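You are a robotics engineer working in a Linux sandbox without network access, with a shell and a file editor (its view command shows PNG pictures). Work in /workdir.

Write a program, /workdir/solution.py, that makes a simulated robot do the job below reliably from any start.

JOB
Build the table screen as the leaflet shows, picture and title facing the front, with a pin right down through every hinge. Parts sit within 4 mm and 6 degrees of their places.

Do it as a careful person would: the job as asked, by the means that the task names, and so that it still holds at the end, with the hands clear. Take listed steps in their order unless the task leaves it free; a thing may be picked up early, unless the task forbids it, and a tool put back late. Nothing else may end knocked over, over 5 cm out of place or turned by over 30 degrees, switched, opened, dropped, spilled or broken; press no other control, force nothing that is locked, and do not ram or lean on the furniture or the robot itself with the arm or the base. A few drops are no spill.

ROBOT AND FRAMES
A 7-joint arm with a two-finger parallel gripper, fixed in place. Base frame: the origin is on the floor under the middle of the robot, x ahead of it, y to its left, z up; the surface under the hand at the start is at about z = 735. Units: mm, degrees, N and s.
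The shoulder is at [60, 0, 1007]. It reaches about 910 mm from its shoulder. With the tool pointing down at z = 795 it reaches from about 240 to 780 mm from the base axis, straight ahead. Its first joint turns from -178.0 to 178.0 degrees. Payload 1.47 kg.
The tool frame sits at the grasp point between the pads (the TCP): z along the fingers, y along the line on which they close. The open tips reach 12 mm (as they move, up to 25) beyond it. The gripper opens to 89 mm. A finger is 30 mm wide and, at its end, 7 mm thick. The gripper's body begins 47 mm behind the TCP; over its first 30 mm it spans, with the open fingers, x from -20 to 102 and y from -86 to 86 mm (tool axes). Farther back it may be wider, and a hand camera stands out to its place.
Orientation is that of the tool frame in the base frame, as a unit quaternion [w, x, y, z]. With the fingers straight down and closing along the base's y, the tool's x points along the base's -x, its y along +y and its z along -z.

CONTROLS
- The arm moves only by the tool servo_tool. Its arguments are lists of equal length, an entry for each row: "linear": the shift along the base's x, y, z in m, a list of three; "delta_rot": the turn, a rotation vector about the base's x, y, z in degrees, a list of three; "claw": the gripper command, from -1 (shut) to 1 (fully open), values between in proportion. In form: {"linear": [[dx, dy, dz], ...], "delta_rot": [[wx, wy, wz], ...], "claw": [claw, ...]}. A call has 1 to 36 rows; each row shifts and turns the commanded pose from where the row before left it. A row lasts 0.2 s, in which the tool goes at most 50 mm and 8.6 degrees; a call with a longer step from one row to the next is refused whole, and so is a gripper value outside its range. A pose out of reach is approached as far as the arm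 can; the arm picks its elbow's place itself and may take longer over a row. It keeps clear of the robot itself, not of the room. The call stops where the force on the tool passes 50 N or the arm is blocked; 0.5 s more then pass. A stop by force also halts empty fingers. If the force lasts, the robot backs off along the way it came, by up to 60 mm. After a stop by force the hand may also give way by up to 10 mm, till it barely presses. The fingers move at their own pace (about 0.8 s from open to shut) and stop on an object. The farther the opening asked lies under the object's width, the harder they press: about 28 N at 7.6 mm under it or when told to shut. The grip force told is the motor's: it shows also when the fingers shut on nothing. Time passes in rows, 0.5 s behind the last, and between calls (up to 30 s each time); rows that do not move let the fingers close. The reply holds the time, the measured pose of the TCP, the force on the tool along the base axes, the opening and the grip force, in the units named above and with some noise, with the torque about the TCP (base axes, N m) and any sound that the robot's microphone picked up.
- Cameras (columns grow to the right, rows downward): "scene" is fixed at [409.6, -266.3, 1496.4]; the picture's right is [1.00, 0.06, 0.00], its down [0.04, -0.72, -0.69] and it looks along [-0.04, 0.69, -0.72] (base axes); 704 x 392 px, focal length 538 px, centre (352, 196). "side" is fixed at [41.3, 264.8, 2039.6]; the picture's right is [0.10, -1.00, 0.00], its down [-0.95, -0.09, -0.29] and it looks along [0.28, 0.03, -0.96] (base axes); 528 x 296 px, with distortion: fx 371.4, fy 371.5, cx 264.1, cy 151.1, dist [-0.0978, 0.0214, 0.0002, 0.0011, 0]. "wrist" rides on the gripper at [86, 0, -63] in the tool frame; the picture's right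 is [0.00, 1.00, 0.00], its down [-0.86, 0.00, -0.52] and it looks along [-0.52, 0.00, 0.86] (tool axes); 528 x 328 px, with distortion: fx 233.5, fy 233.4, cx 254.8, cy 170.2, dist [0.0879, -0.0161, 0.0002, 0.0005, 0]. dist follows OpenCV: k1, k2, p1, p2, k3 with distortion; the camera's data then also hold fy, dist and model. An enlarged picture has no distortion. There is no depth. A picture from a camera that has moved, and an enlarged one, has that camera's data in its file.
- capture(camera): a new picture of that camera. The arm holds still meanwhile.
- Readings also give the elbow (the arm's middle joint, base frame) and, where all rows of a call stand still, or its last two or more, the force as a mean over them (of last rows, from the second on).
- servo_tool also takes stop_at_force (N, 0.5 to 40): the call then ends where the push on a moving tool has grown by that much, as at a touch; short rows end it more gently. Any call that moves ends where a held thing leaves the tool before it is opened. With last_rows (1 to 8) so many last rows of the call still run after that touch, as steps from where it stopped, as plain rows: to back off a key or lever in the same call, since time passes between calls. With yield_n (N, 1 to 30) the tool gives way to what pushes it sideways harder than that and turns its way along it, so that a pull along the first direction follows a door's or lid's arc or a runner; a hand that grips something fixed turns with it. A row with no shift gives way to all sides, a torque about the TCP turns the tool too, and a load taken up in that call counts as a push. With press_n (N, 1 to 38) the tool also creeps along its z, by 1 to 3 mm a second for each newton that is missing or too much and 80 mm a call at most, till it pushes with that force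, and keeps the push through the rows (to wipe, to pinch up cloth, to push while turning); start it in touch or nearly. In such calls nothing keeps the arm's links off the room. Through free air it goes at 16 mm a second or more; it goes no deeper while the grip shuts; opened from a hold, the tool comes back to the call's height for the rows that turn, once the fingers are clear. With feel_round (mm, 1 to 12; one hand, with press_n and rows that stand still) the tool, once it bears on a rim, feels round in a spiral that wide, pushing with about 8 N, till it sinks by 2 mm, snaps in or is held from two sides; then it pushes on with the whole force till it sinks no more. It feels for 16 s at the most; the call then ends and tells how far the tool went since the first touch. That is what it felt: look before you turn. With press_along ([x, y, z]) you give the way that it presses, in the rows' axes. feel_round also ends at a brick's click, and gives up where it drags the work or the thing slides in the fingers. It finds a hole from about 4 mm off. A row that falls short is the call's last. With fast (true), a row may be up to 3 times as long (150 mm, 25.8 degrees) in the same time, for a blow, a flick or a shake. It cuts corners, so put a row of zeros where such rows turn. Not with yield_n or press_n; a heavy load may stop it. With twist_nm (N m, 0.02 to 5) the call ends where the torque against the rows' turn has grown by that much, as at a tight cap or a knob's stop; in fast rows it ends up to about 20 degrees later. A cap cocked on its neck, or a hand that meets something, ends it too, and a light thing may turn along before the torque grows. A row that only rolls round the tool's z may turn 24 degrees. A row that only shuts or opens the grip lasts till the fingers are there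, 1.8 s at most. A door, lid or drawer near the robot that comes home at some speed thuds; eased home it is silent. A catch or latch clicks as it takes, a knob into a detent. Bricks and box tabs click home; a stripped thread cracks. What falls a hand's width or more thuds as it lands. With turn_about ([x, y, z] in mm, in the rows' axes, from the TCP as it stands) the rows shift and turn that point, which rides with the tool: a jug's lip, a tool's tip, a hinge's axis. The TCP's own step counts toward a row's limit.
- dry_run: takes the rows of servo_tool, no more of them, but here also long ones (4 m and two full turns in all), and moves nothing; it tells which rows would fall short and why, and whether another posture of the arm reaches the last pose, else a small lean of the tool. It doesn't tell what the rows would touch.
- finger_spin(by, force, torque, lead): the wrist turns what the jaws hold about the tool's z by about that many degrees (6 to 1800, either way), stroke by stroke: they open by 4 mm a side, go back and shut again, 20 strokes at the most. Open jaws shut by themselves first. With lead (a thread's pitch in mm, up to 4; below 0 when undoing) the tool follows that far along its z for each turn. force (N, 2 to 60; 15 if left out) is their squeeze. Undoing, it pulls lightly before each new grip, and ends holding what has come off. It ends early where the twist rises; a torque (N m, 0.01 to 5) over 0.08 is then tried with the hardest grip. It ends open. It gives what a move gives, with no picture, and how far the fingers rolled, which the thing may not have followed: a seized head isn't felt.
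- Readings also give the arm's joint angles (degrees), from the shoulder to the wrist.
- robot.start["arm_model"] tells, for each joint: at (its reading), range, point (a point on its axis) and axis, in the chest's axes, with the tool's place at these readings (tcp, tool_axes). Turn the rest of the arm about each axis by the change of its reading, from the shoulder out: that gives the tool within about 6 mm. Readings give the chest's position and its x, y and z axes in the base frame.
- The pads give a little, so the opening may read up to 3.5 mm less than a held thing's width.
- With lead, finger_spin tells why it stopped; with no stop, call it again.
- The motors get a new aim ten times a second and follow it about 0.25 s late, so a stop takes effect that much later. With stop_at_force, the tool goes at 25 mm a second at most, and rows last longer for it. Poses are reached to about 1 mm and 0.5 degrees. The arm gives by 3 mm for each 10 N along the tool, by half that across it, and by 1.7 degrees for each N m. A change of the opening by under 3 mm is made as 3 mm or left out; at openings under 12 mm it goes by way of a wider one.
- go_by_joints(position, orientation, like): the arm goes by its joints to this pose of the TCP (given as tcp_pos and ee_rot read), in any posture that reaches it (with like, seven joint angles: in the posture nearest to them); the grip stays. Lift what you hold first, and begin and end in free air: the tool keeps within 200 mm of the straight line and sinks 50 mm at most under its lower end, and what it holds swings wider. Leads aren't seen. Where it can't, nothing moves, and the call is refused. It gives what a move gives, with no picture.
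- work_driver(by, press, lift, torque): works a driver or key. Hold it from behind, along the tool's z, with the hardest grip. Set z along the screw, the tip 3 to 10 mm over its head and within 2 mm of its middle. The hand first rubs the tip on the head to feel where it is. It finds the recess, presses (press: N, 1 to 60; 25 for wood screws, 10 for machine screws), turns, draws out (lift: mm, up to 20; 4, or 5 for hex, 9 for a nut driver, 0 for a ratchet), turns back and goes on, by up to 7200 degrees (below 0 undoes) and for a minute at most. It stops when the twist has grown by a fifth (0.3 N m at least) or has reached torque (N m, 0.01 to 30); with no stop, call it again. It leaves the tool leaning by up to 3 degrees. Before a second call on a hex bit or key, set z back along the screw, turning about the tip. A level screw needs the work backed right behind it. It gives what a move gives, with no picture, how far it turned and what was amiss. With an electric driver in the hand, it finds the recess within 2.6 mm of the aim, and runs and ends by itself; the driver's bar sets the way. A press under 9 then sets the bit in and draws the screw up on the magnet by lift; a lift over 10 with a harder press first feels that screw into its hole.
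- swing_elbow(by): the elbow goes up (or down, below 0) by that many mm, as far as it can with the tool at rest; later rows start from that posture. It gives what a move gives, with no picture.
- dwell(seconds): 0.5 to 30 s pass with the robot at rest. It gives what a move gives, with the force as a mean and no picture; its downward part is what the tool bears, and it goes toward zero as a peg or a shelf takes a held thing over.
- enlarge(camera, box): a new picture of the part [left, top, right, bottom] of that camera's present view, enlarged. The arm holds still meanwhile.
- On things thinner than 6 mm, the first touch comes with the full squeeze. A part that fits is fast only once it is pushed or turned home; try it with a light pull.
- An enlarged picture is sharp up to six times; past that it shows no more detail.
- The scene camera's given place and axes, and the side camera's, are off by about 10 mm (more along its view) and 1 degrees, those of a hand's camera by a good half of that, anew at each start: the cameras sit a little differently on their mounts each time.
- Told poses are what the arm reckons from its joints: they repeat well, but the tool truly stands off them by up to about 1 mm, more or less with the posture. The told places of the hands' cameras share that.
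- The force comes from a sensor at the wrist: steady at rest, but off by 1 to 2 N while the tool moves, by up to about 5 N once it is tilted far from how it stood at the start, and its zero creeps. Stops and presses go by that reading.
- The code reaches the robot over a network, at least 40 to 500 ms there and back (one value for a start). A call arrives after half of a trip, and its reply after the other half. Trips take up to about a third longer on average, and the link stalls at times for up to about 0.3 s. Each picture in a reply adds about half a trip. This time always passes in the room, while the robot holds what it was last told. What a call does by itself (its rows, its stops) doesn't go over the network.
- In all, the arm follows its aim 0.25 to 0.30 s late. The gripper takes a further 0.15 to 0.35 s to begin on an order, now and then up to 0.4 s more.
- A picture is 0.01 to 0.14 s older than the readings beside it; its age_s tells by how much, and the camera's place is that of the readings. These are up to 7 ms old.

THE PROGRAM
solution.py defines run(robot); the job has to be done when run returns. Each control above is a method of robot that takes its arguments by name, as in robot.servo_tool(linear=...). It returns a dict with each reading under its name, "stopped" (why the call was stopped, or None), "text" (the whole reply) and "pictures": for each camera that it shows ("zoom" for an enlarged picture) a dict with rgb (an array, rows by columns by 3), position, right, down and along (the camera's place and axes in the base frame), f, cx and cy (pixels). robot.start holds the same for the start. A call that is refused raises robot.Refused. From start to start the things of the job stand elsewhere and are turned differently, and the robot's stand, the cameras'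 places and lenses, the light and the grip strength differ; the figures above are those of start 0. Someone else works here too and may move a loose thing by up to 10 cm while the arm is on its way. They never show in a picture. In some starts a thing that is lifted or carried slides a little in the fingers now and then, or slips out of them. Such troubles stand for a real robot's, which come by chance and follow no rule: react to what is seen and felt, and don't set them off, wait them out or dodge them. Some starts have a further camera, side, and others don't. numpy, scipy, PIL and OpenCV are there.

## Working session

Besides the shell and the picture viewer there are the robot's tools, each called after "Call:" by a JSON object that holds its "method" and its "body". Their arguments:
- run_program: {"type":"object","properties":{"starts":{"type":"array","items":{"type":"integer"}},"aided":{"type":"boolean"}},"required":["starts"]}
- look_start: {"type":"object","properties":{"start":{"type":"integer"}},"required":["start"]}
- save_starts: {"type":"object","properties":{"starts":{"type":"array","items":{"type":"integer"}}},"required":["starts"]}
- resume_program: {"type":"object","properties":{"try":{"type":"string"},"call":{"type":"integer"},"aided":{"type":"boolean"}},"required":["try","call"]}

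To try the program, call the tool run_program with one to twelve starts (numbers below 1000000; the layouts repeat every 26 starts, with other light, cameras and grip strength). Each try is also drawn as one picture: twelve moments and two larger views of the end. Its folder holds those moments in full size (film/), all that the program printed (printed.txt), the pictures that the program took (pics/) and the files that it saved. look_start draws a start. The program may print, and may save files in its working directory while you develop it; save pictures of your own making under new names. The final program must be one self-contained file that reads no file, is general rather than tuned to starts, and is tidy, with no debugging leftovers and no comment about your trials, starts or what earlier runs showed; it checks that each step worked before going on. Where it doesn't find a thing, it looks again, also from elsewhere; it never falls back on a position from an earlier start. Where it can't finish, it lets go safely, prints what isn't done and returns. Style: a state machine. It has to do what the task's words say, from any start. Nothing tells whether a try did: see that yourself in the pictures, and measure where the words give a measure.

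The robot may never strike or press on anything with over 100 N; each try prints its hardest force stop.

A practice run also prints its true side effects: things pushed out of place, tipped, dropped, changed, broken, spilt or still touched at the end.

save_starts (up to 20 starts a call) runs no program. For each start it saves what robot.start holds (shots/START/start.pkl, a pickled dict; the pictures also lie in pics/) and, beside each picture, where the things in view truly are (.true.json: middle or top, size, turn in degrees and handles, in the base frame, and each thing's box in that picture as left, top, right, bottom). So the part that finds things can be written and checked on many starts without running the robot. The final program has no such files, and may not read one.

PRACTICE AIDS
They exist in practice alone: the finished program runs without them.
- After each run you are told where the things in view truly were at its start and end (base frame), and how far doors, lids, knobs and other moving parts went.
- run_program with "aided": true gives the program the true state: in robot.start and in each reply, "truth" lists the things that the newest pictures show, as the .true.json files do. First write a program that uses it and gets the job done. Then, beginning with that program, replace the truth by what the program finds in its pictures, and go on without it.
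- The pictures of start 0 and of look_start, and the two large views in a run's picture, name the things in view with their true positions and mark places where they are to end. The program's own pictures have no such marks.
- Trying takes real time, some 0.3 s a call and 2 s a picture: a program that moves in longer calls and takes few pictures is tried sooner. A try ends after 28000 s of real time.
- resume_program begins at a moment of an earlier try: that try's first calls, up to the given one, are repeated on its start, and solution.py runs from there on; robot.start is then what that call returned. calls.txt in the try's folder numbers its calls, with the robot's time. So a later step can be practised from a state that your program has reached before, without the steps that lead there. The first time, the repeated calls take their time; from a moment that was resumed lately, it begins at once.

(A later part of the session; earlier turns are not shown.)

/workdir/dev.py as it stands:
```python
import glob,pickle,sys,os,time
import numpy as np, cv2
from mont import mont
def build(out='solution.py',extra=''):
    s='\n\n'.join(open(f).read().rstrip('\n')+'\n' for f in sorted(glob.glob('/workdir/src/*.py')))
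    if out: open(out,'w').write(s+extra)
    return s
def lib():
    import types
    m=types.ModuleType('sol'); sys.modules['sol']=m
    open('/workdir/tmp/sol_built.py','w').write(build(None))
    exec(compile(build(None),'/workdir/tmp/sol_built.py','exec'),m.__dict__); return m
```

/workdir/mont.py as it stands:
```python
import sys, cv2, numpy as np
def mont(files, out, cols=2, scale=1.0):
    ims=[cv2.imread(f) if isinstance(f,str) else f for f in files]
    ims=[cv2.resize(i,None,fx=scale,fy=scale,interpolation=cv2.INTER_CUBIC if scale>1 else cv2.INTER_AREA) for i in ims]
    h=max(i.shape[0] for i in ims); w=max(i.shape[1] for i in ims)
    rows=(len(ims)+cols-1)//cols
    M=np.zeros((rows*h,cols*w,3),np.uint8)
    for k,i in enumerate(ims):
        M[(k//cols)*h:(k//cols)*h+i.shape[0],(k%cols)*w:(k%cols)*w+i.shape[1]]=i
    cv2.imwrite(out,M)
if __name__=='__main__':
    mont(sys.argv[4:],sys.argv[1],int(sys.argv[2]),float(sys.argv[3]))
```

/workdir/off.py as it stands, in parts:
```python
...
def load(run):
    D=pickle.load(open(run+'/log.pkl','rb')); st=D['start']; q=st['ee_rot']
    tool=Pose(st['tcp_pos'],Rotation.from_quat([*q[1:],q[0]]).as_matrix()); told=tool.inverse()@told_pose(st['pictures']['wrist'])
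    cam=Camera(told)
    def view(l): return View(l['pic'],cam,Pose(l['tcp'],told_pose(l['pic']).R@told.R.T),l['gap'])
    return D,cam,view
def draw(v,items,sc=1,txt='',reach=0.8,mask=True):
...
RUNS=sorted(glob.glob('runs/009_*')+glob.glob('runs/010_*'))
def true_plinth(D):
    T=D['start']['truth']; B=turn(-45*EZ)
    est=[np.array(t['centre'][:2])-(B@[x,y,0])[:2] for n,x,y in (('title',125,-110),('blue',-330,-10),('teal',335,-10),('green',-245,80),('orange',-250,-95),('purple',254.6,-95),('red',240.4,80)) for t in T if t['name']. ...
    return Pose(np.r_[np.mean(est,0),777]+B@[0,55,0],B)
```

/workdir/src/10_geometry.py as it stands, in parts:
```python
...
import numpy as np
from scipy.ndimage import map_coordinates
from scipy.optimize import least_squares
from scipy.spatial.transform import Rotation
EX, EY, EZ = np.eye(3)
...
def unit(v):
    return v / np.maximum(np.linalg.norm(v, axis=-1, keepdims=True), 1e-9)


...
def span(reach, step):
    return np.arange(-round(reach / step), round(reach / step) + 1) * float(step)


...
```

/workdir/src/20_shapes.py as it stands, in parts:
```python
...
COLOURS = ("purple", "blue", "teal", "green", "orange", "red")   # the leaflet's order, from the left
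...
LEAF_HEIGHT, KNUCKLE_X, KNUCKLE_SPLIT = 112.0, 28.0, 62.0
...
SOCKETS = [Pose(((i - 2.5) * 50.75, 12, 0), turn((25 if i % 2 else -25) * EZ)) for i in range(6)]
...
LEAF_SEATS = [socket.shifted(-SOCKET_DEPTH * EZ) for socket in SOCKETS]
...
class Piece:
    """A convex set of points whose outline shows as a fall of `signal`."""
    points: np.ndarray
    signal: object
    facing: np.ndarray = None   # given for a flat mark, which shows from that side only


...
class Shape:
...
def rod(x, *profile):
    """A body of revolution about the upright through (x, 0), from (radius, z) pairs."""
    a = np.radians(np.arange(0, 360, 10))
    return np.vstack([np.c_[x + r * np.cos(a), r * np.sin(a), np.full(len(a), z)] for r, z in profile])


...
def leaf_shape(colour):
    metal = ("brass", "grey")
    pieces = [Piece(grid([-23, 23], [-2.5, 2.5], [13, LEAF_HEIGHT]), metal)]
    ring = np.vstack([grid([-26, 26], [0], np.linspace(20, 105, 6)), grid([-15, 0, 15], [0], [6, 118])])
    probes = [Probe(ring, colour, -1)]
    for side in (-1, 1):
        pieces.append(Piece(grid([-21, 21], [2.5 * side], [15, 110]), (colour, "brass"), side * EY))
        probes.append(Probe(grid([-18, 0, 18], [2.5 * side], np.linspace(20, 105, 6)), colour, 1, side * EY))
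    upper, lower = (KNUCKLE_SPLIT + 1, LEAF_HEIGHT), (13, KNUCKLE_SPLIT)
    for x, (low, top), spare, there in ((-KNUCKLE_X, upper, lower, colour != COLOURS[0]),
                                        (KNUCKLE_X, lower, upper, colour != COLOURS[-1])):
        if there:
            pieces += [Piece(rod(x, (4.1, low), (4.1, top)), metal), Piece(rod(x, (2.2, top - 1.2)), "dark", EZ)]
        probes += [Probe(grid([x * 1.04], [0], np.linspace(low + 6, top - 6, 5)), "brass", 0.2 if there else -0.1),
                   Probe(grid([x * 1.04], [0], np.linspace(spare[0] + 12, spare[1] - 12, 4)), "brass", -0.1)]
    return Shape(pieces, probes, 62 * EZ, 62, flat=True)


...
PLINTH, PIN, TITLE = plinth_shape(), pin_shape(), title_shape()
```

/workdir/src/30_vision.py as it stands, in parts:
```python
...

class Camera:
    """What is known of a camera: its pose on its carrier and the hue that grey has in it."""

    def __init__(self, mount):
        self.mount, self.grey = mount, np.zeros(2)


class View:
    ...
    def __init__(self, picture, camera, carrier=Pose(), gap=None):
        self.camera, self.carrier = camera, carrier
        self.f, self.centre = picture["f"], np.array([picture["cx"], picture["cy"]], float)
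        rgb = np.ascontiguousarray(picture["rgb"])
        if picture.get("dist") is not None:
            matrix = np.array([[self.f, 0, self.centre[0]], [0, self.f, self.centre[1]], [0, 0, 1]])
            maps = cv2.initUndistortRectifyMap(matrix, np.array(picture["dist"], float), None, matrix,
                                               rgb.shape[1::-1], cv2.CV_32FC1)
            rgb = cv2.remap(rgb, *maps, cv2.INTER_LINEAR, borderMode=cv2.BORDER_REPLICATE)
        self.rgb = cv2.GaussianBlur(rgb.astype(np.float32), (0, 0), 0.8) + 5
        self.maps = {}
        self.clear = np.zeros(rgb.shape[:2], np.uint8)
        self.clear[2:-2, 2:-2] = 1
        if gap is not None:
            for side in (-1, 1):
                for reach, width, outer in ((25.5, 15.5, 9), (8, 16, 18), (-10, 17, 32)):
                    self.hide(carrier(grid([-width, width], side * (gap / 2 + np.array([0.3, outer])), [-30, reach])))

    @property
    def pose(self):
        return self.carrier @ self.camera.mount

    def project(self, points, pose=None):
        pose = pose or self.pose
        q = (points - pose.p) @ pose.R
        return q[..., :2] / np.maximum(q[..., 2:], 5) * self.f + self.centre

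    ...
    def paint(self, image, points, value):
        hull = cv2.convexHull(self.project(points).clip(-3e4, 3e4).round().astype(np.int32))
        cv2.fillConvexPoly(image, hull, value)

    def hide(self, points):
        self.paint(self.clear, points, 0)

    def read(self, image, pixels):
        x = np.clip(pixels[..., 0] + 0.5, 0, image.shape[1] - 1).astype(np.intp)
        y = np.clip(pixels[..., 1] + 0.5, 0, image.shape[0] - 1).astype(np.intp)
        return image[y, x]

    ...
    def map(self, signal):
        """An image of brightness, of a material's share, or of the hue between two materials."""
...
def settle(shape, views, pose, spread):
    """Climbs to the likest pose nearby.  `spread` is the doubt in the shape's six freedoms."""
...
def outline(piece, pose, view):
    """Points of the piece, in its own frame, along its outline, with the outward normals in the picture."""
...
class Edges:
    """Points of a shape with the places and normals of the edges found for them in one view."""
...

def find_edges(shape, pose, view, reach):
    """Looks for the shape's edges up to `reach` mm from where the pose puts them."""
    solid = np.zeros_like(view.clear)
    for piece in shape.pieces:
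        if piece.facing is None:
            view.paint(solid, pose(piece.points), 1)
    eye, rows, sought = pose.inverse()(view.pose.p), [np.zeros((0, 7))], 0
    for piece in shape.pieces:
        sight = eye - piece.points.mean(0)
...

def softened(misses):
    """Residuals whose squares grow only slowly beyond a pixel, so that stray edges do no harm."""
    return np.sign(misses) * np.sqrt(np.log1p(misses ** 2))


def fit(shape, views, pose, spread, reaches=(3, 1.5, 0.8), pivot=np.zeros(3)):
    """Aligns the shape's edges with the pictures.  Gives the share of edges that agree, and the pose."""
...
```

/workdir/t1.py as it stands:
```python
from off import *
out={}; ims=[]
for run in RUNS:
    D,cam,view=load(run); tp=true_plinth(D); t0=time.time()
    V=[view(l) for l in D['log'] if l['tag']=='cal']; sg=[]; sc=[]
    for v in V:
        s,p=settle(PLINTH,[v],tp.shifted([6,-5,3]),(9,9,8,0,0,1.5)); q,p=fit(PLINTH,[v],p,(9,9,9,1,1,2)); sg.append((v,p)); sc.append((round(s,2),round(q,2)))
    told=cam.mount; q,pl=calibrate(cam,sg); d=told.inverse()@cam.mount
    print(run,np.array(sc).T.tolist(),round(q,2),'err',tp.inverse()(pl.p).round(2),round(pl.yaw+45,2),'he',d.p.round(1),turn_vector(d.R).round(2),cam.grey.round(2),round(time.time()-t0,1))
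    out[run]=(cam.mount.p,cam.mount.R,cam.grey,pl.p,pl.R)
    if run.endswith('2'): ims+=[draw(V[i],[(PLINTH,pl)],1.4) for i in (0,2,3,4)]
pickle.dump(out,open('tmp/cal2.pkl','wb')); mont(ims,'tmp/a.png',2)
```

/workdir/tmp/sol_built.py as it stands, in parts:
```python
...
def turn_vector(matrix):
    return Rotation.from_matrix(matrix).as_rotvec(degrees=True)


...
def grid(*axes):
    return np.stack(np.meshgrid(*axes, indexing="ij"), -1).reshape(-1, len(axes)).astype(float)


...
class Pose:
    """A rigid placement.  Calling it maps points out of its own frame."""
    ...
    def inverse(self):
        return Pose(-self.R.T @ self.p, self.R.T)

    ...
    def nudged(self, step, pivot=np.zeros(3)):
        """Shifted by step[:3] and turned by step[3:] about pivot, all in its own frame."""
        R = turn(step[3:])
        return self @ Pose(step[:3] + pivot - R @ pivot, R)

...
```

View /workdir/tmp/a.png

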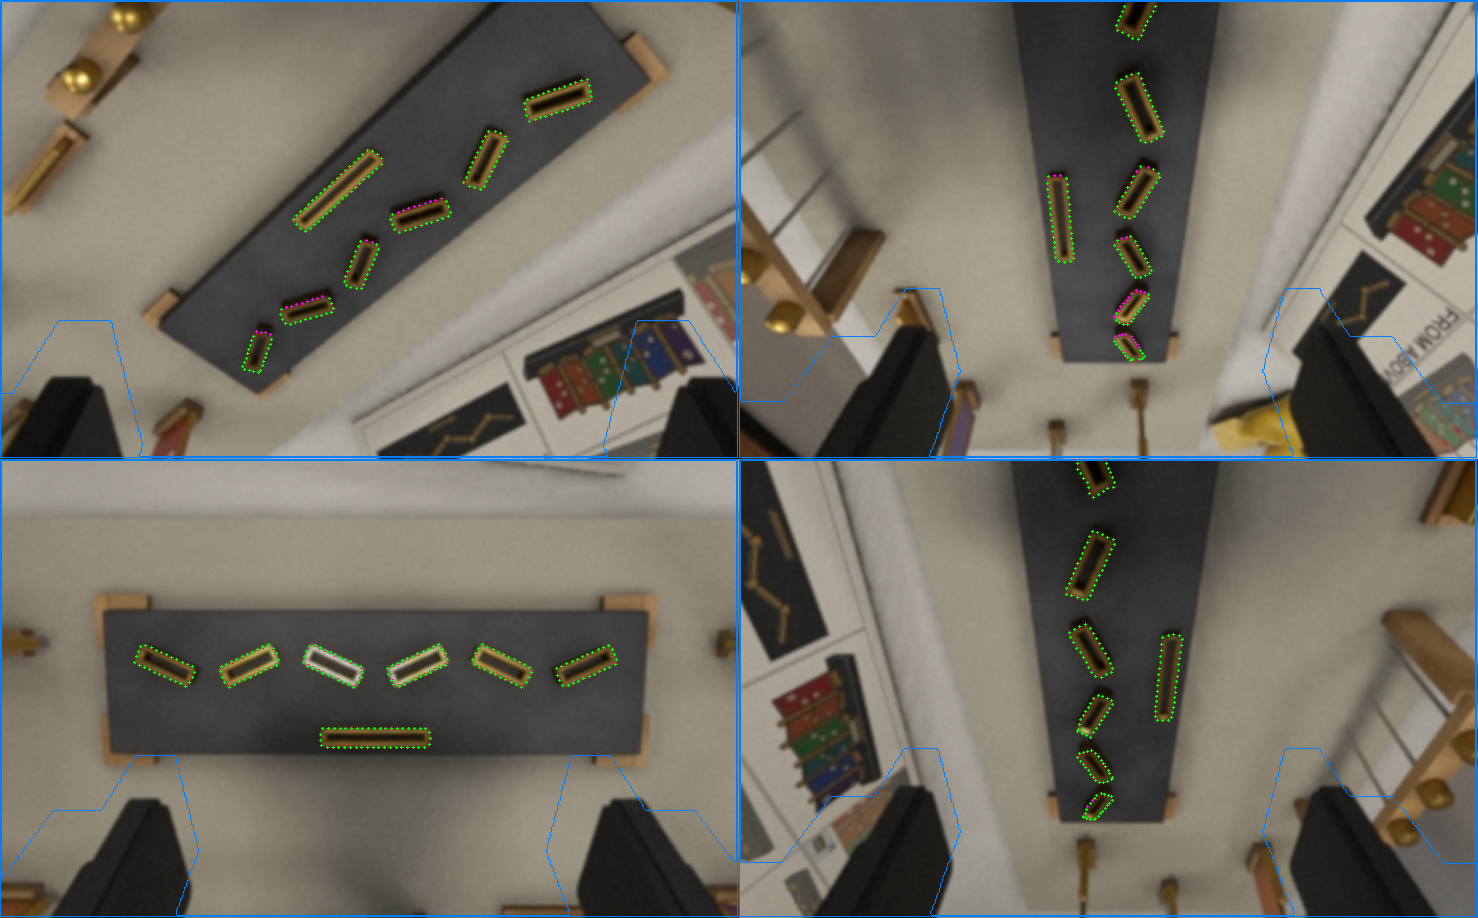

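```bash
cd /workdir; python3 - <<'EOF'
s=open('src/30_vision.py').read()
s=s.replace("""            for side in (-1, 1):
                for reach, width, outer in ((25.5, 15.5, 9), (8, 16, 18), (-10, 17, 32)):
                    self.hide(carrier(grid([-width, width], side * (gap / 2 + np.array([0.3, outer])), [-30, reach])))
""","""            for side in (-1, 1):
                for back, outer in ((-0.5, 9), (13, 17), (30, 30)):
                    self.hide(carrier(grid([-15.5, 15.5], side * (gap / 2 + np.array([0.3, outer])),
                                           [-30, finger_reach(gap) - back])))
""")
s=s.replace('''class Camera:''','''def finger_reach(gap):
    """How far the finger tips stand beyond the TCP at this opening."""
    return float(np.interp(gap, (30, 60, 89), (25, 20, 12)))


class Camera:''')
open('src/30_vision.py','w').write(s)
s=open('off.py').read()
s+='''
def calibrated(run):
    D,cam,view=load(run); c=pickle.load(open('tmp/cal2.pkl','rb'))[run]; cam.mount=Pose(c[0],c[1]); cam.grey=c[2]
    return D,cam,view,Pose(c[3],c[4]),true_plinth(D)
POS=dict(purple=(250,-95),blue=(-330,-10),teal=(335,-10),green=(-245,80),orange=(-250,-95),red=(245,80))
def rel(a,b): d=a.inverse()@b; return np.r_[d.p,turn_vector(d.R)]
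np.set_printoptions(precision=1,suppress=True,linewidth=200)
'''
open('off.py','w').write(s)
EOF
cat > t2.py <<'EOF'
from off import *
ims=[]; R={}
rng=np.random.default_rng(1)
for run in RUNS:
    D,cam,view,pl,tp=calibrated(run)
    for l in D['log']:
        t=l['tag'].split()
        if t[0] in POS and t[1] in('front','back','placed'):
            sh=leaf_shape(t[0]); v=view(l); X,Y=POS[t[0]]; i=COLOURS.index(t[0])
            true=tp@Pose((X,Y-55,-30)) if t[1]!='placed' else pl@LEAF_SEATS[i]
            p=true.nudged(rng.normal(size=6)*[4,4,0,0,0,5]) if t[1]!='placed' else true
            s,p=settle(sh,[v],p,(6,6,0,0,0,8) if t[1]!='placed' else (0,0,0,0,0,0)); 
            q,p=fit(sh,[v],p,(3,3,.05,3,.3,3) if t[1]!='placed' else (.5,.5,.5,3,.5,1),(6,3,1.5,0.8))
            e=rel(true,p); R.setdefault(t[1],[]).append(np.r_[s,q,e])
            if abs(e).max()>2 or q<0.6: print(run[-6:],l['tag'],round(s,2),round(q,2),e,[(x['tilt'],x['centre'][2]) for x in l['truth'] if x['name'].startswith(t[0])])
            if run.endswith('3') and t[0] in('purple','orange') : ims.append(draw(v,[(sh,p)],1.5,l['tag'])[:,130:660])
np.set_printoptions(precision=2)
for k,r in R.items(): print(k,np.median(r,0),'\n   ',1.48*np.median(abs(r-np.median(r,0)),0))
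mont(ims,'tmp/a.png',3)
EOF
python3 t2.py
```

```text
start1 purple placed 0.5 0.58 [-0.4 -1.5 -1.  -4.5  0.1  0.5] [(4, 821.0)]
start1 blue placed 0.69 0.6 [-1.1 -1.7 -0.6 -0.8  0.5  0.3] [(0, 821.0)]
start1 red placed 0.18 0.77 [-0.5  1.1 -0.3  4.3  0.4  0.3] [(4, 821.0)]
start2 purple front 0.83 0.59 [ 0.5 -0.2 -0.  -0.2 -0.1 -0.9] [(0, 803.0)]
start2 purple placed 0.64 0.57 [ 0.5 -1.1 -1.1 -0.3  0.1  0. ] [(0, 821.0)]
start2 blue front 1.12 0.51 [-0.   0.1 -0.  -0.3  0.  -0.9] [(0, 803.0)]
start2 blue placed 0.77 0.5 [-1.  -1.5 -0.7 -0.6  0.3  0.4] [(0, 821.0)]
start2 teal placed 0.48 0.54 [-0.3 -1.5 -0.8 -5.   0.1 -0. ] [(4, 821.0)]
start2 green placed 0.26 0.66 [-0.6  0.1  0.3  4.3  0.1  0.3] [(4, 821.0)]
start2 orange front 0.87 0.55 [-0.2  0.3 -0.  -0.1 -0.  -2. ] [(0, 803.0)]
start3 purple placed 0.6 0.6 [ 0.2 -1.7 -1.  -0.5 -0.4 -0.3] [(0, 821.0)]
start3 blue front 1.14 0.53 [ 1.3 -0.7 -0.  -0.2 -0.1 -0.8] [(0, 803.0)]
start6 purple placed 0.61 0.59 [ 0.4 -1.5 -1.  -0.3 -0.  -0.3] [(0, 821.0)]
start6 blue front 1.09 0.49 [ 0.8 -0.5 -0.  -0.2 -0.  -1. ] [(0, 803.0)]
start6 blue placed 0.79 0.56 [-1.2 -1.7 -0.5 -0.5  0.5  1. ] [(0, 821.0)]
start6 teal placed 0.92 0.58 [-0.6 -1.3 -0.9 -0.4  0.4  0.5] [(0, 821.0)]
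start6 green placed 0.46 0.34 [-1.5 -1.3  0.9  0.4 -2.2  1.9] [(10, 831.0)]
start6 orange front 0.88 0.56 [ 0.   0.1 -0.   0.1  0.1 -2. ] [(0, 803.0)]
start6 orange placed 0.38 0.34 [ 0.9  1.1 -0.1 -0.4  1.8 -3.2] [(12, 825.0)]
back [ 1.22  0.8   0.41  0.04 -0.02 -0.2  -0.09 -0.27] 
    [0.05 0.12 0.33 0.6  0.01 0.28 0.12 0.38]
front [ 0.99  0.71  0.24 -0.49 -0.01 -0.08 -0.   -0.99] 
    [0.16 0.12 0.74 0.51 0.   0.19 0.1  0.38]
placed [ 0.78  0.67 -0.59 -0.94 -0.5  -0.31  0.26  0.39] 
    [0.14 0.13 0.4  0.85 0.53 0.29 0.29 0.62]
```

View /workdir/tmp/a.png

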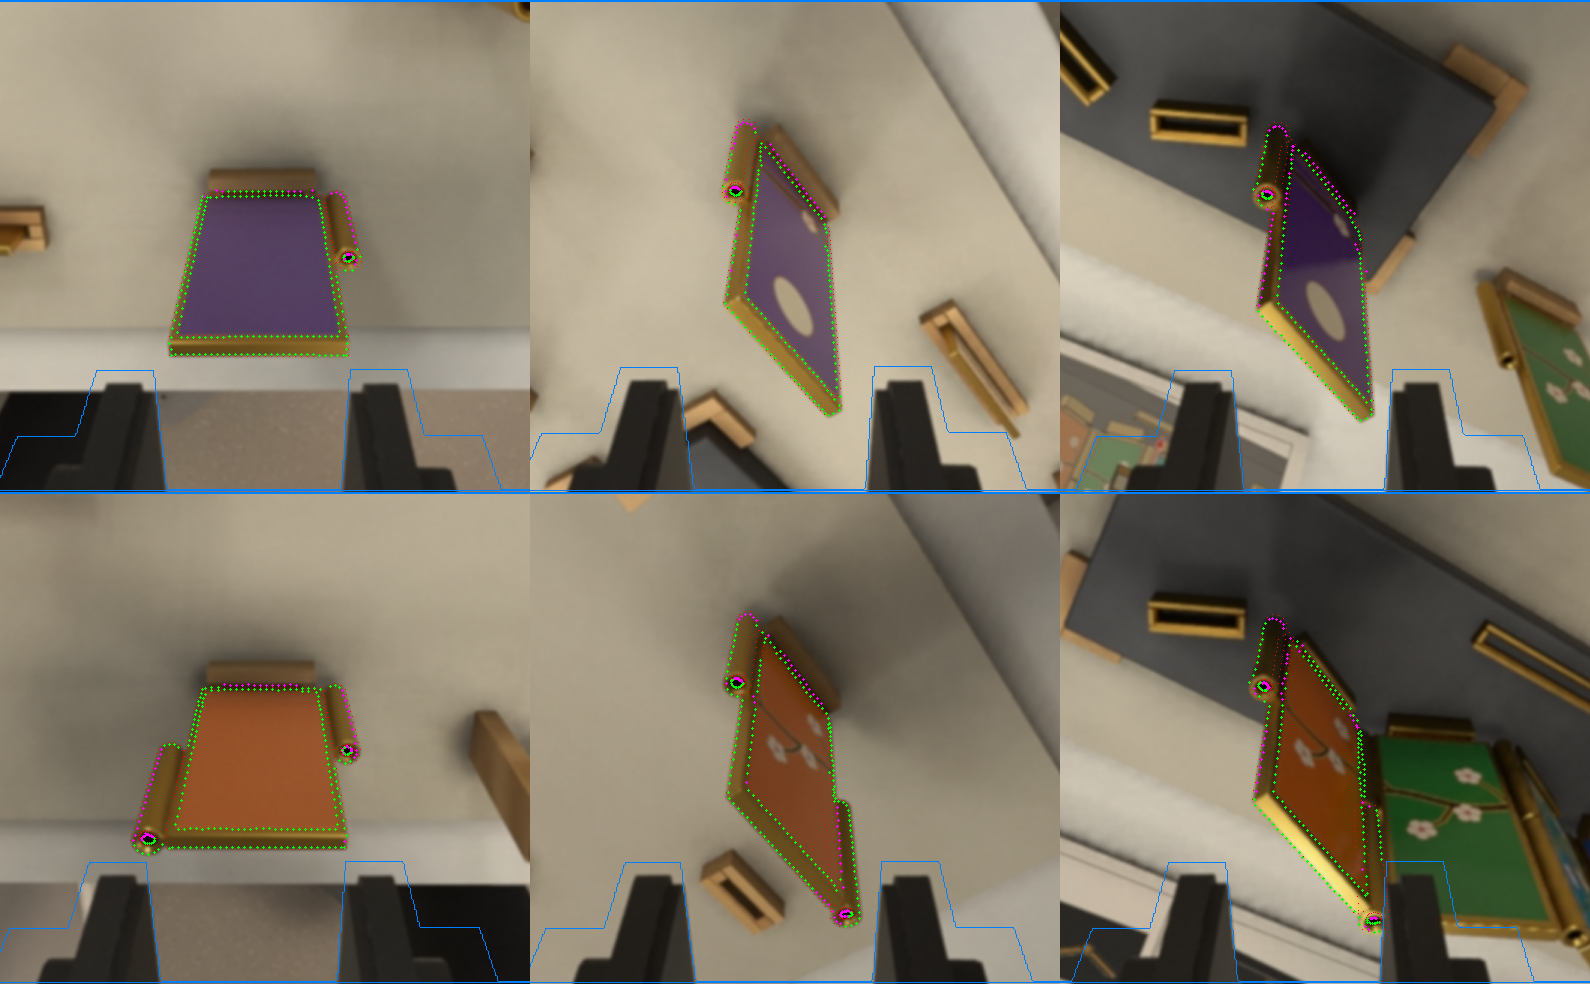

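```bash
cd /workdir; python3 - <<'EOF'
s=open('src/30_vision.py').read()
a=s.index('def find_edges'); b=s.index('def softened')
s=s[:a]+'''def along_lines(image, pixels, normals, steps):
    lines = (pixels[:, None] + steps[:, None] * normals[:, None]).astype(np.float32)
    return cv2.remap(image, lines, None, cv2.INTER_LINEAR, borderMode=cv2.BORDER_REPLICATE)


def sharpened(view, pixels, normals):
    """Moves edge points to where the colour changes fastest between what lies on either side."""
    steps = span(3, 0.5)
    colours = along_lines(view.rgb, pixels, normals, steps)
    change = np.gradient(np.einsum("nsc,nc->ns", colours, colours[:, -1] - colours[:, 0]), axis=1)
    weights = np.maximum(change, 0) ** 3 * np.exp(-steps ** 2 / 8)
    return pixels + normals * (weights @ steps / (weights.sum(1) + 1e-6))[:, None]


def find_edges(shape, pose, view, reach):
    """Looks for the shape's edges up to `reach` mm from where the pose puts them."""
    solid = np.zeros_like(view.clear)
    for piece in shape.pieces:
        if piece.facing is None:
            view.paint(solid, pose(piece.points), 1)
    eye, rows, sought = pose.inverse()(view.pose.p), [np.zeros((0, 7))], 0
    for piece in shape.pieces:
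        sight = eye - piece.points.mean(0)
        if piece.facing is not None and unit(sight) @ piece.facing < 0.08:
            continue
        points, normals = outline(piece, pose, view)
        pixels = view.project(pose(points))
        shown = view.read(view.clear, pixels + 2 * normals) & view.read(view.clear, pixels)
        if piece.facing is None:
            shown &= 1 - view.read(solid, pixels + 3 * normals)
        steps = span(reach * view.f / np.linalg.norm(sight) + 1.5, 0.75)
        fall = -np.gradient(along_lines(view.map(piece.signal), pixels, normals, steps), steps, axis=1)
        fall *= along_lines(view.clear, pixels, normals, steps) * (1 - 0.5 * (steps / steps[-1]) ** 2)
        pixels = sharpened(view, pixels + steps[fall.argmax(1), None] * normals, normals)
        rows.append(np.c_[points, pixels, normals][(shown > 0) & (fall.max(1) > 0.04)])
        sought += int(shown.sum())
    rows = np.vstack(rows)
    return Edges(view, rows[:, :3], rows[:, 3:5], rows[:, 5:], sought)


'''+s[b:]
open('src/30_vision.py','w').write(s)
s=open('src/10_geometry.py').read().replace("from scipy.ndimage import map_coordinates\n","")
open('src/10_geometry.py','w').write(s)
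EOF
python3 t1.py | cut -d']' -f4-
cat > dims.py <<'EOF'
from off import *
np.set_printoptions(precision=2)
def mk(colour,d):
    pw,pt,pb,fw,fb,ft,kx,kr,ut,ub,lt,lb,br,bd=d; metal=('brass','grey')
    P=[Piece(grid([-pw,pw],[-pt,pt],[pb,112]),metal)]
    for s in(-1,1): P.append(Piece(grid([-fw,fw],[pt*s],[fb,ft]),(colour,'brass'),s*EY))
    for x,lo,top,th in((-kx,ub,ut,colour!='purple'),(kx,lb,lt,colour!='red')):
        if th: P+=[Piece(rod(x,(kr,lo),(kr,top)),metal),Piece(rod(x,(br,top-bd)),'dark',EZ)]
    return Shape(P,[],EZ,1)
names='pw pt pb fw fb ft kx kr ut ub lt lb br bd'.split()
d0=np.array([23,2.5,13,21,15,110,28,4.1,112,63,62,13,2.2,1.2]); d=d0.copy()
O=[]
for run in RUNS:
    D,cam,view,pl,tp=calibrated(run)
    for l in D['log']:
        t=l['tag'].split()
        if t[0] in POS and t[1] in('front','back','grasp') and l['truth'] is not None:
            X,Y=POS[t[0]]; O.append([t[0],view(l),tp@Pose((X,Y-55,-30)),t[1]])
O=O[::2]
def resid(sh,pose,v,E):
    # distance of measured edge pixels to the piece outline, along their normals
    out=[]
    for pc,(px,n) in zip(sh.pieces,E):
        if len(px): out.append(((v.project(pose(pc.points))@n.T).max(0)-(px*n).sum(1)))
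    return np.concatenate(out)
for it in range(3):
    H=np.zeros((14,14)); g=np.zeros(14); Q=[]
    for o in O:
        c,v,p,tag=o; sh=mk(c,d); q,p=fit(sh,[v],p,(1,1,.3,.5,.3,1),(2,1,.8)); o[2]=p; Q.append(q)
        e=find_edges(sh,p,v,1.0); E=[]; used=np.zeros(len(e.points),bool)
        for pc in sh.pieces:
            pts=outline(pc,p,v)[0]; m=(np.abs(e.points[:,None]-pts[None]).sum(-1)<1e-9).any(1); E.append((e.pixels[m],e.normals[m]))
        r=resid(sh,p,v,E); J=np.array([(resid(mk(c,d+0.05*u),p,v,E)-r)/0.05 for u in np.eye(14)]+[(resid(sh,p.nudged(0.05*u),v,E)-r)/0.05 for u in np.eye(6)]).T
        w=1/(1+(r/1.5)**2); A=J.T@(J*w[:,None]); b=J.T@(w*r); A[14:,14:]+=np.diag(30/np.array([.7,.7,.3,.3,.3,.5])**2)
        K=A[:14,14:]@np.linalg.inv(A[14:,14:]); H+=A[:14,:14]-K@A[14:,:14]; g+=b[:14]-K@b[14:]
    d=d-np.linalg.solve(H+np.eye(14),g); print(np.mean(Q).round(2),dict(zip(names,d.round(2).tolist())))
EOF
python3 dims.py
```

```text
 0.98 err [ 0.1 -0.2  0. ] -0.44 he [-7.4  4.2 -4.1] [-0.3  0.   0.9] [-0.  0.] 0.9
 0.99 err [0.1 0.5 0.5] -0.1 he [-1.4  1.4 -1.1] [-0.1 -0.3  0.1] [ 0. -0.] 0.7
 0.99 err [ 0.5 -0.  -0.3] -0.34 he [ 3.5 -3.3  4.1] [ 0.1 -0.2  0.3] [ 0. -0.] 0.7
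 0.87 err [-0.2 -0.7 -0.1] -0.01 he [ 2.6 -3.6  7. ] [-0.5  0.1  0.4] [0.  0.1] 0.8
 0.96 err [ 0.5  0.4 -0.6] -0.37 he [-5.6 -4.9 -4.7] [ 0.1 -0.3 -0.1] [ 0.1 -0. ] 0.7
 0.99 err [0.3 0.3 0. ] -0.46 he [ 1.  -0.5 10.9] [0.2 0.1 0.3] [-0.   0.1] 0.8
 0.96 err [-0.1  0.4 -0.4] -0.43 he [0.9 5.  3.4] [-0.4 -0.6  0.1] [-0.  0.] 0.7
0.82 {'pw': 22.91, 'pt': 2.48, 'pb': 10.52, 'fw': 21.15, 'fb': 15.25, 'ft': 110.08, 'kx': 28.01, 'kr': 3.96, 'ut': 112.18, 'ub': 63.12, 'lt': 62.0, 'lb': 12.75, 'br': 2.1, 'bd': 1.19}
0.86 {'pw': 22.87, 'pt': 2.48, 'pb': 8.81, 'fw': 21.2, 'fb': 15.76, 'ft': 110.09, 'kx': 28.04, 'kr': 3.89, 'ut': 112.32, 'ub': 63.32, 'lt': 62.12, 'lb': 12.67, 'br': 2.08, 'bd': 1.24}
0.88 {'pw': 22.86, 'pt': 2.47, 'pb': 8.4, 'fw': 21.21, 'fb': 15.87, 'ft': 110.06, 'kx': 28.05, 'kr': 3.85, 'ut': 112.39, 'ub': 63.36, 'lt': 62.19, 'lb': 12.73, 'br': 2.07, 'bd': 1.27}
```

```bash
cd /workdir; python3 - <<'EOF'
s=open('src/20_shapes.py').read()
s=s.replace("""    pieces = [Piece(grid([-23, 23], [-2.5, 2.5], [13, LEAF_HEIGHT]), metal)]""","""    pieces = [Piece(grid([-22.9, 22.9], [-2.5, 2.5], [13, LEAF_HEIGHT]), metal),
              Piece(grid([-21, 21], [-4, 4], [0, 13]), None)]""")
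s=s.replace("grid([-21, 21], [2.5 * side], [15, 110])","grid([-21.2, 21.2], [2.5 * side], [15.5, 110])")
s=s.replace("rod(x, (4.1, low), (4.1, top))","rod(x, (3.9, low), (3.9, top))").replace("rod(x, (2.2, top - 1.2))","rod(x, (2.1, top - 1.1))")
s=s.replace('''"""A convex set of points whose outline shows as a fall of `signal`."""''','''"""A convex set of points whose outline shows as a fall of `signal`; without one it only hides others."""''')
open('src/20_shapes.py','w').write(s)
s=open('src/30_vision.py').read()
s=s.replace("        if piece.facing is not None and unit(sight) @ piece.facing < 0.08:","        if piece.signal is None or (piece.facing is not None and unit(sight) @ piece.facing < 0.1):")
open('src/30_vision.py','w').write(s)
EOF
python3 t2.py | tail -7
cat > t3.py <<'EOF'
from off import *
ims=[]; R={}
for run in RUNS:
    D,cam,view,pl,tp=calibrated(run)
    for l in D['log']:
        t=l['tag'].split()
        if t[0] in POS and t[1] in('hover','grasp'):
            sh=leaf_shape(t[0]); v=view(l); i=COLOURS.index(t[0])
            nom=v.carrier@Pose((0,0,115),np.diag([-1,1,-1.]) if i==5 else np.diag([1,-1,-1.]))
            res=[fit(sh,[v],nom.nudged(np.array([0,0,dz,0,0,0])),(3,.7,4,.3,3,.4),(3,1.5,0.8),100*EZ) for dz in (0,-5,-10,-15)]
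            q,p=max(res,key=lambda r:r[0]); e=rel(nom,p)
            tr=[x for x in l['truth'] if x['name'].startswith(t[0])]
            te=p.inverse()(tr[0]['centre'])-[(4.5,0,0,0,0,-4.5)[i],0,56] if tr else np.zeros(3)
            R.setdefault(t[1],[]).append(np.r_[q,e,te]); items=[(sh,p)]
            if t[1]=='hover':
                for pc in sh.pieces:
                    if pc.facing is None: v.hide(p(pc.points))
                for k in range(i):
                    for pc in sh.pieces:
                        if pc.facing is None: v.hide((pl@LEAF_SEATS[k])(pc.points))
                q2,p2=fit(PLINTH,[v],pl,(1,1,.05,.01,.01,.03),(2,1,.8)); R.setdefault('pl%d'%i,[]).append(np.r_[q2,rel(pl,p2)[:2],(p2@SOCKETS[i]).p[:2]-(tp@SOCKETS[i]).p[:2]]); items.append((PLINTH,p2))
            if abs(e).max()>1.5 or q<0.6: print(run[-6:],l['tag'],np.round([r[0] for r in res],2),e,te)
            if run.endswith('6') and t[1]=='hover': ims.append(draw(view(l),items,1,l['tag']))
np.set_printoptions(precision=2)
for k,r in R.items(): print(k,np.median(r,0),'\n   ',1.48*np.median(abs(r-np.median(r,0)),0))
mont(ims,'tmp/a.png',3)
EOF
python3 t3.py
```

```text
start6 orange placed 0.4 0.35 [ 0.9  1.  -0.3 -0.8  1.8 -3. ] [(12, 825.0)]
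back [ 1.22  0.97  0.28  0.13 -0.01 -0.1   0.03 -0.32] 
    [0.04 0.03 0.27 0.55 0.01 0.16 0.09 0.25]
front [ 1.    0.91  0.07 -0.35  0.   -0.03  0.06 -0.37] 
    [0.17 0.04 0.46 0.56 0.   0.08 0.08 0.28]
placed [ 0.76  0.83 -0.06 -0.34  0.28 -0.1   0.05  0.04] 
    [0.15 0.05 0.23 0.89 0.44 0.16 0.25 0.26]
start1 purple grasp [0.8 0.7 0.7 0.4] [-0.3 -0.3 -2.3  0.  -0.2 -0.2] [0.4 0.6 2. ]
start1 blue hover [0.9 0.9 0.8 0.6] [ 0.6 -0.1 -2.9 -0.1 -0.9 -1.5] [ 1.3 -0.3  2.6]
start1 teal grasp [0.7 0.7 0.8 0.5] [-0.3 -0.7 -5.3  0.  -1.2 -0.2] [1.9 1.  5.3]
start1 green hover [0.8 0.9 0.8 0.4] [-0.8 -0.4 -3.4 -0.1 -0.8 -0.9] [1.  0.8 3.1]
start1 orange grasp [0.8 0.7 0.7 0.4] [-0.2 -0.3 -2.  -0.1 -0.3 -0.2] [0.6 1.  2.1]
start1 red grasp [0.8 0.9 0.6 0.6] [ 1.7  1.3  1.6  0.1 -1.1  1.6] [-0.8 -0.8 -2.1]
start1 red hover [0.6 0.6 0.4 0.4] [ 8.3  2.3  2.1  0.6 -4.   1. ] [-4.  -1.7 -2.2]
start2 purple grasp [0.8 0.9 0.9 0.6] [-1.2 -0.5 -6.3 -0.2 -1.7 -0.2] [ 2.7 -0.3  6.3]
start2 blue grasp [0.7 0.7 0.8 0.7] [-2.   0.2 -7.3  0.3 -1.3  0.1] [3.9 0.3 7.4]
start2 teal grasp [0.8 0.8 0.6 0.7] [-2.2 -0.1 -7.7  0.1 -1.5 -0.3] [ 3.5 -0.3  7.8]
start2 green grasp [0.9 0.8 0.8 0.6] [-1.2 -0.1 -3.4 -0.  -0.7  0.1] [1.8 0.3 3.5]
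start2 orange hover [0.8 0.8 0.6 0.6] [-1.3 -0.3 -2.6 -0.  -0.  -0.1] [ 1.4 -0.6  2.7]
start2 red grasp [0.7 0.7 0.5 0.4] [ 3.1  0.7  1.5  0.2 -1.3 -0.1] [-1.7 -0.6 -1.6]
start2 red hover [0.7 0.5 0.4 0.4] [ 3.9  0.1  2.8 -0.1 -2.1 -0. ] [-1.7 -0.2 -2.7]
start3 purple grasp [0.9 0.9 0.7 0.8] [-2.1 -0.  -6.6 -0.1 -1.2 -0.4] [3.2 0.1 6.1]
start3 blue grasp [0.9 0.9 0.9 0.7] [-0.8 -0.8 -1.6 -0.3 -0.1 -0.1] [0.2 0.7 1.3]
start3 teal grasp [0.9 0.9 0.7 0.7] [-2.  -0.1 -5.4 -0.2 -1.1 -0.5] [ 2.8 -0.4  5.6]
start3 teal hover [0.7 0.7 0.6 0.6] [-1.  -0.6 -1.7 -0.1 -0.3  0.1] [0.5 0.9 2.1]
start3 green grasp [0.9 0.9 0.7 0.7] [-1.1  0.  -3.4 -0.  -0.7 -0.9] [ 1.2 -0.3  3.7]
start3 red grasp [0.9 0.8 0.6 0.6] [-0.2 -0.   2.1 -0.1 -0.8 -0.1] [ 1.  -0.1 -2.2]
start3 red hover [0.9 0.9 0.7 0.6] [-0.5  0.7  1.8  0.3 -0.6  0.1] [ 1.2 -0.2 -2.2]
start4 purple grasp [0.9 0.9 0.9 0.6] [-1.  -0.1 -4.1 -0.2 -1.2 -0.7] [ 2.4 -0.   4. ]
start4 blue grasp [0.9 0.9 0.9 0.6] [ 1.7 -0.6  0.9 -0.3 -0.1 -0. ] [-1.5  0.5 -1. ]
start4 teal grasp [0.9 0.9 0.9 0.7] [-0.3  0.1 -2.5 -0.  -0.8 -0.5] [0.9 1.  2.7]
start4 teal hover [0.8 0.8 0.6 0.6] [ 1.  -0.1  3.2  0.1  0.6 -0.1] [-1.5  1.  -3.4]
start4 green grasp [0.9 0.9 0.8 0.7] [ 1.8 -0.1  0.1 -0.1 -0.3 -1.1] [-0.7 -0.2 -0.2]
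start4 green hover [0.8 0.9 0.9 0.9] [ 1.9  0.1 -4.1  0.2  0.  -0. ] [-0.5  0.7 -0.7]
start4 orange grasp [0.9 0.9 0.9 0.5] [ 1.  -0.3  1.6 -0.2  0.5 -0.9] [-1.5  0.  -1.5]
start4 orange hover [0.8 0.8 0.6 0.5] [ 1.6 -0.2  4.   0.1  0.9 -0.1] [-2.2  0.1 -4. ]
start4 red grasp [0.9 0.8 0.7 0.6] [-1.3 -0.4  4.7 -0.4 -1.7 -0.1] [ 3.1  0.3 -4.9]
start4 red hover [0.8 0.8 0.6 0.5] [-2.   0.4  3.5  0.1 -0.9 -0.1] [ 2.9  0.4 -3.8]
start5 purple grasp [0.9 0.9 0.9 0.8] [ 0.8 -1.8 -1.8 -0.4 -0.4  2.1] [0.5 1.2 2. ]
start5 purple hover [0.9 0.9 0.7 0.7] [ 0.7 -2.1 -1.5 -0.6 -0.2  2.2] [0.1 1.1 2. ]
start5 blue grasp [0.9 0.9 0.9 0.7] [ 0.9 -1.5 -1.6 -0.2 -0.5  2.3] [0.2 0.2 1.4]
start5 blue hover [0.8 0.8 0.8 0.7] [ 0.9 -2.  -1.6 -0.6 -0.4  2.3] [-0.2  1.5  1.5]
start5 teal grasp [0.8 0.9 0.8 0.7] [ 0.6 -1.8 -2.5 -0.4 -0.7  2.1] [0.7 1.5 2.6]
start5 teal hover [0.9 0.9 0.7 0.7] [ 0.9 -2.1 -1.  -0.5 -0.2  2.2] [0.3 0.9 1.3]
start6 purple grasp [0.8 0.8 0.8 0.6] [-1.5 -0.6 -7.1 -0.1 -1.4 -0.2] [2.8 0.1 6.7]
start6 purple hover [0.8 0.8 0.8 0.5] [-0.2 -1.  -1.6 -0.2 -0.1 -0. ] [0.6 0.8 1.5]
start6 blue grasp [0.8 0.8 0.9 0.6] [-1.3 -0.6 -4.6 -0.1 -0.6 -0.1] [2.1 0.2 4.8]
start6 teal grasp [0.8 0.9 0.9 0.6] [-0.7 -1.  -4.5 -0.3 -0.6 -0.1] [1.4 0.1 4.5]
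start6 green grasp [0.7 0.7 0.8 0.6] [-2.3 -0.9 -8.1 -0.3 -1.5 -0. ] [3.5 0.7 8.2]
start6 green hover [0.6 0.8 0.8 0.8] [ 0.8 -2.1 -6.8 -0.8  0.9 -0.1] [-2.6  0.8 -4.2]
start6 orange grasp [0.8 0.9 0.8 0.5] [-0.6 -0.7 -2.1 -0.1 -0.1 -0.1] [0.3 0.3 2.3]
start6 red hover [0.4 0.5 0.3 0.2] [-7.9  0.9 -0.5  0.2  3.8 -0.1] [ 5.2 -0.6  0.2]
start7 purple grasp [0.8 0.8 0.8 0.6] [-1.1 -0.5 -4.5  0.1 -1.  -0.2] [1.6 0.7 4.5]
start7 purple hover [0.7 0.6 0.6 0.6] [-0.6 -1.2 -2.2 -0.4 -0.5 -0.1] [1.1 1.  2. ]
start7 teal hover [0.8 0.8 0.6 0.6] [-0.2 -1.1 -2.2 -0.1 -0.5  0.1] [1.2 0.6 2.7]
start7 green grasp [0.7 0.7 0.7 0.5] [-1.1 -1.1 -6.2 -0.2 -1.4 -0.1] [2.7 1.2 5.9]
start7 red grasp [0.8 0.6 0.6 0.4] [-0.3  1.2  2.6  0.2 -0.6 -0.1] [ 1.5 -1.2 -2.7]
start7 red hover [0.8 0.5 0.5 0.4] [-1.3  1.3  3.4  0.3 -0.5 -0.1] [ 2.3 -1.4 -4.2]
grasp [ 0.87 -0.37 -0.42 -2.04 -0.1  -0.63 -0.1   0.91  0.25  2.03] 
    [0.07 1.12 0.54 3.63 0.2  0.64 0.1  1.28 0.63 3.62]
hover [ 0.82  0.19 -0.25 -0.23 -0.08 -0.17 -0.07  0.03  0.47  0.06] 
    [0.06 0.89 0.65 1.97 0.21 0.38 0.09 0.91 0.58 1.92]
pl0 [ 0.98 -0.57 -1.11 -0.15  0.11] 
    [0.02 0.2  0.78 0.45 0.26]
pl1 [ 1.   -0.2  -0.91 -0.09 -0.33] 
    [0.   0.26 0.32 0.21 0.12]
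pl2 [ 0.99 -0.43 -0.28 -0.18 -0.05] 
    [0.01 0.23 0.48 0.39 0.26]
pl3 [ 1.   -0.14 -0.3  -0.37 -0.4 ] 
    [0.01 0.24 0.29 0.18 0.1 ]
pl4 [ 0.99 -0.45  0.26 -0.27 -0.14] 
    [0.01 0.13 0.14 0.4  0.16]
pl5 [0.63 0.17 1.12 0.84 0.1 ] 
    [0.37 0.25 0.86 0.4  0.31]
```

View /workdir/tmp/a.png

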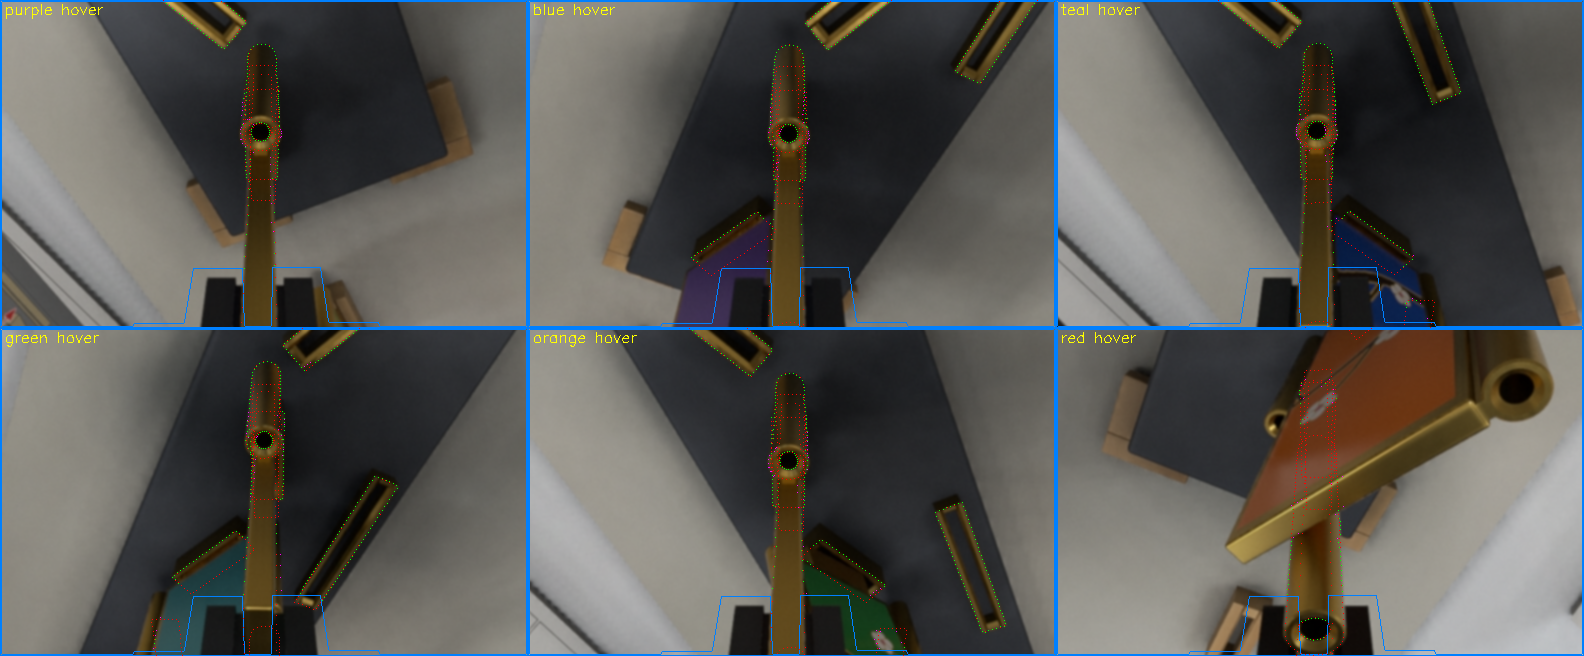

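```bash
cd /workdir; cat > t4.py <<'EOF'
from off import *
ims=[]
for run in RUNS:
    D,cam,view,pl,tp=calibrated(run)
    for l in D['log']:
        t=l['tag'].split()
        if t[0] in ('blue','teal','orange') and t[1]=='hover':
            v=view(l); nom=v.carrier@Pose((0,0,115),np.diag([1,-1,-1.]))
            u=int(v.project(nom([28,0,62]))[0]); ims.append(l['pic']['rgb'][:,u-36:u+36,::-1])
mont(ims,'tmp/a.png',len(ims),1.15)
EOF
python3 t4.py
```

```text
(no output)
```

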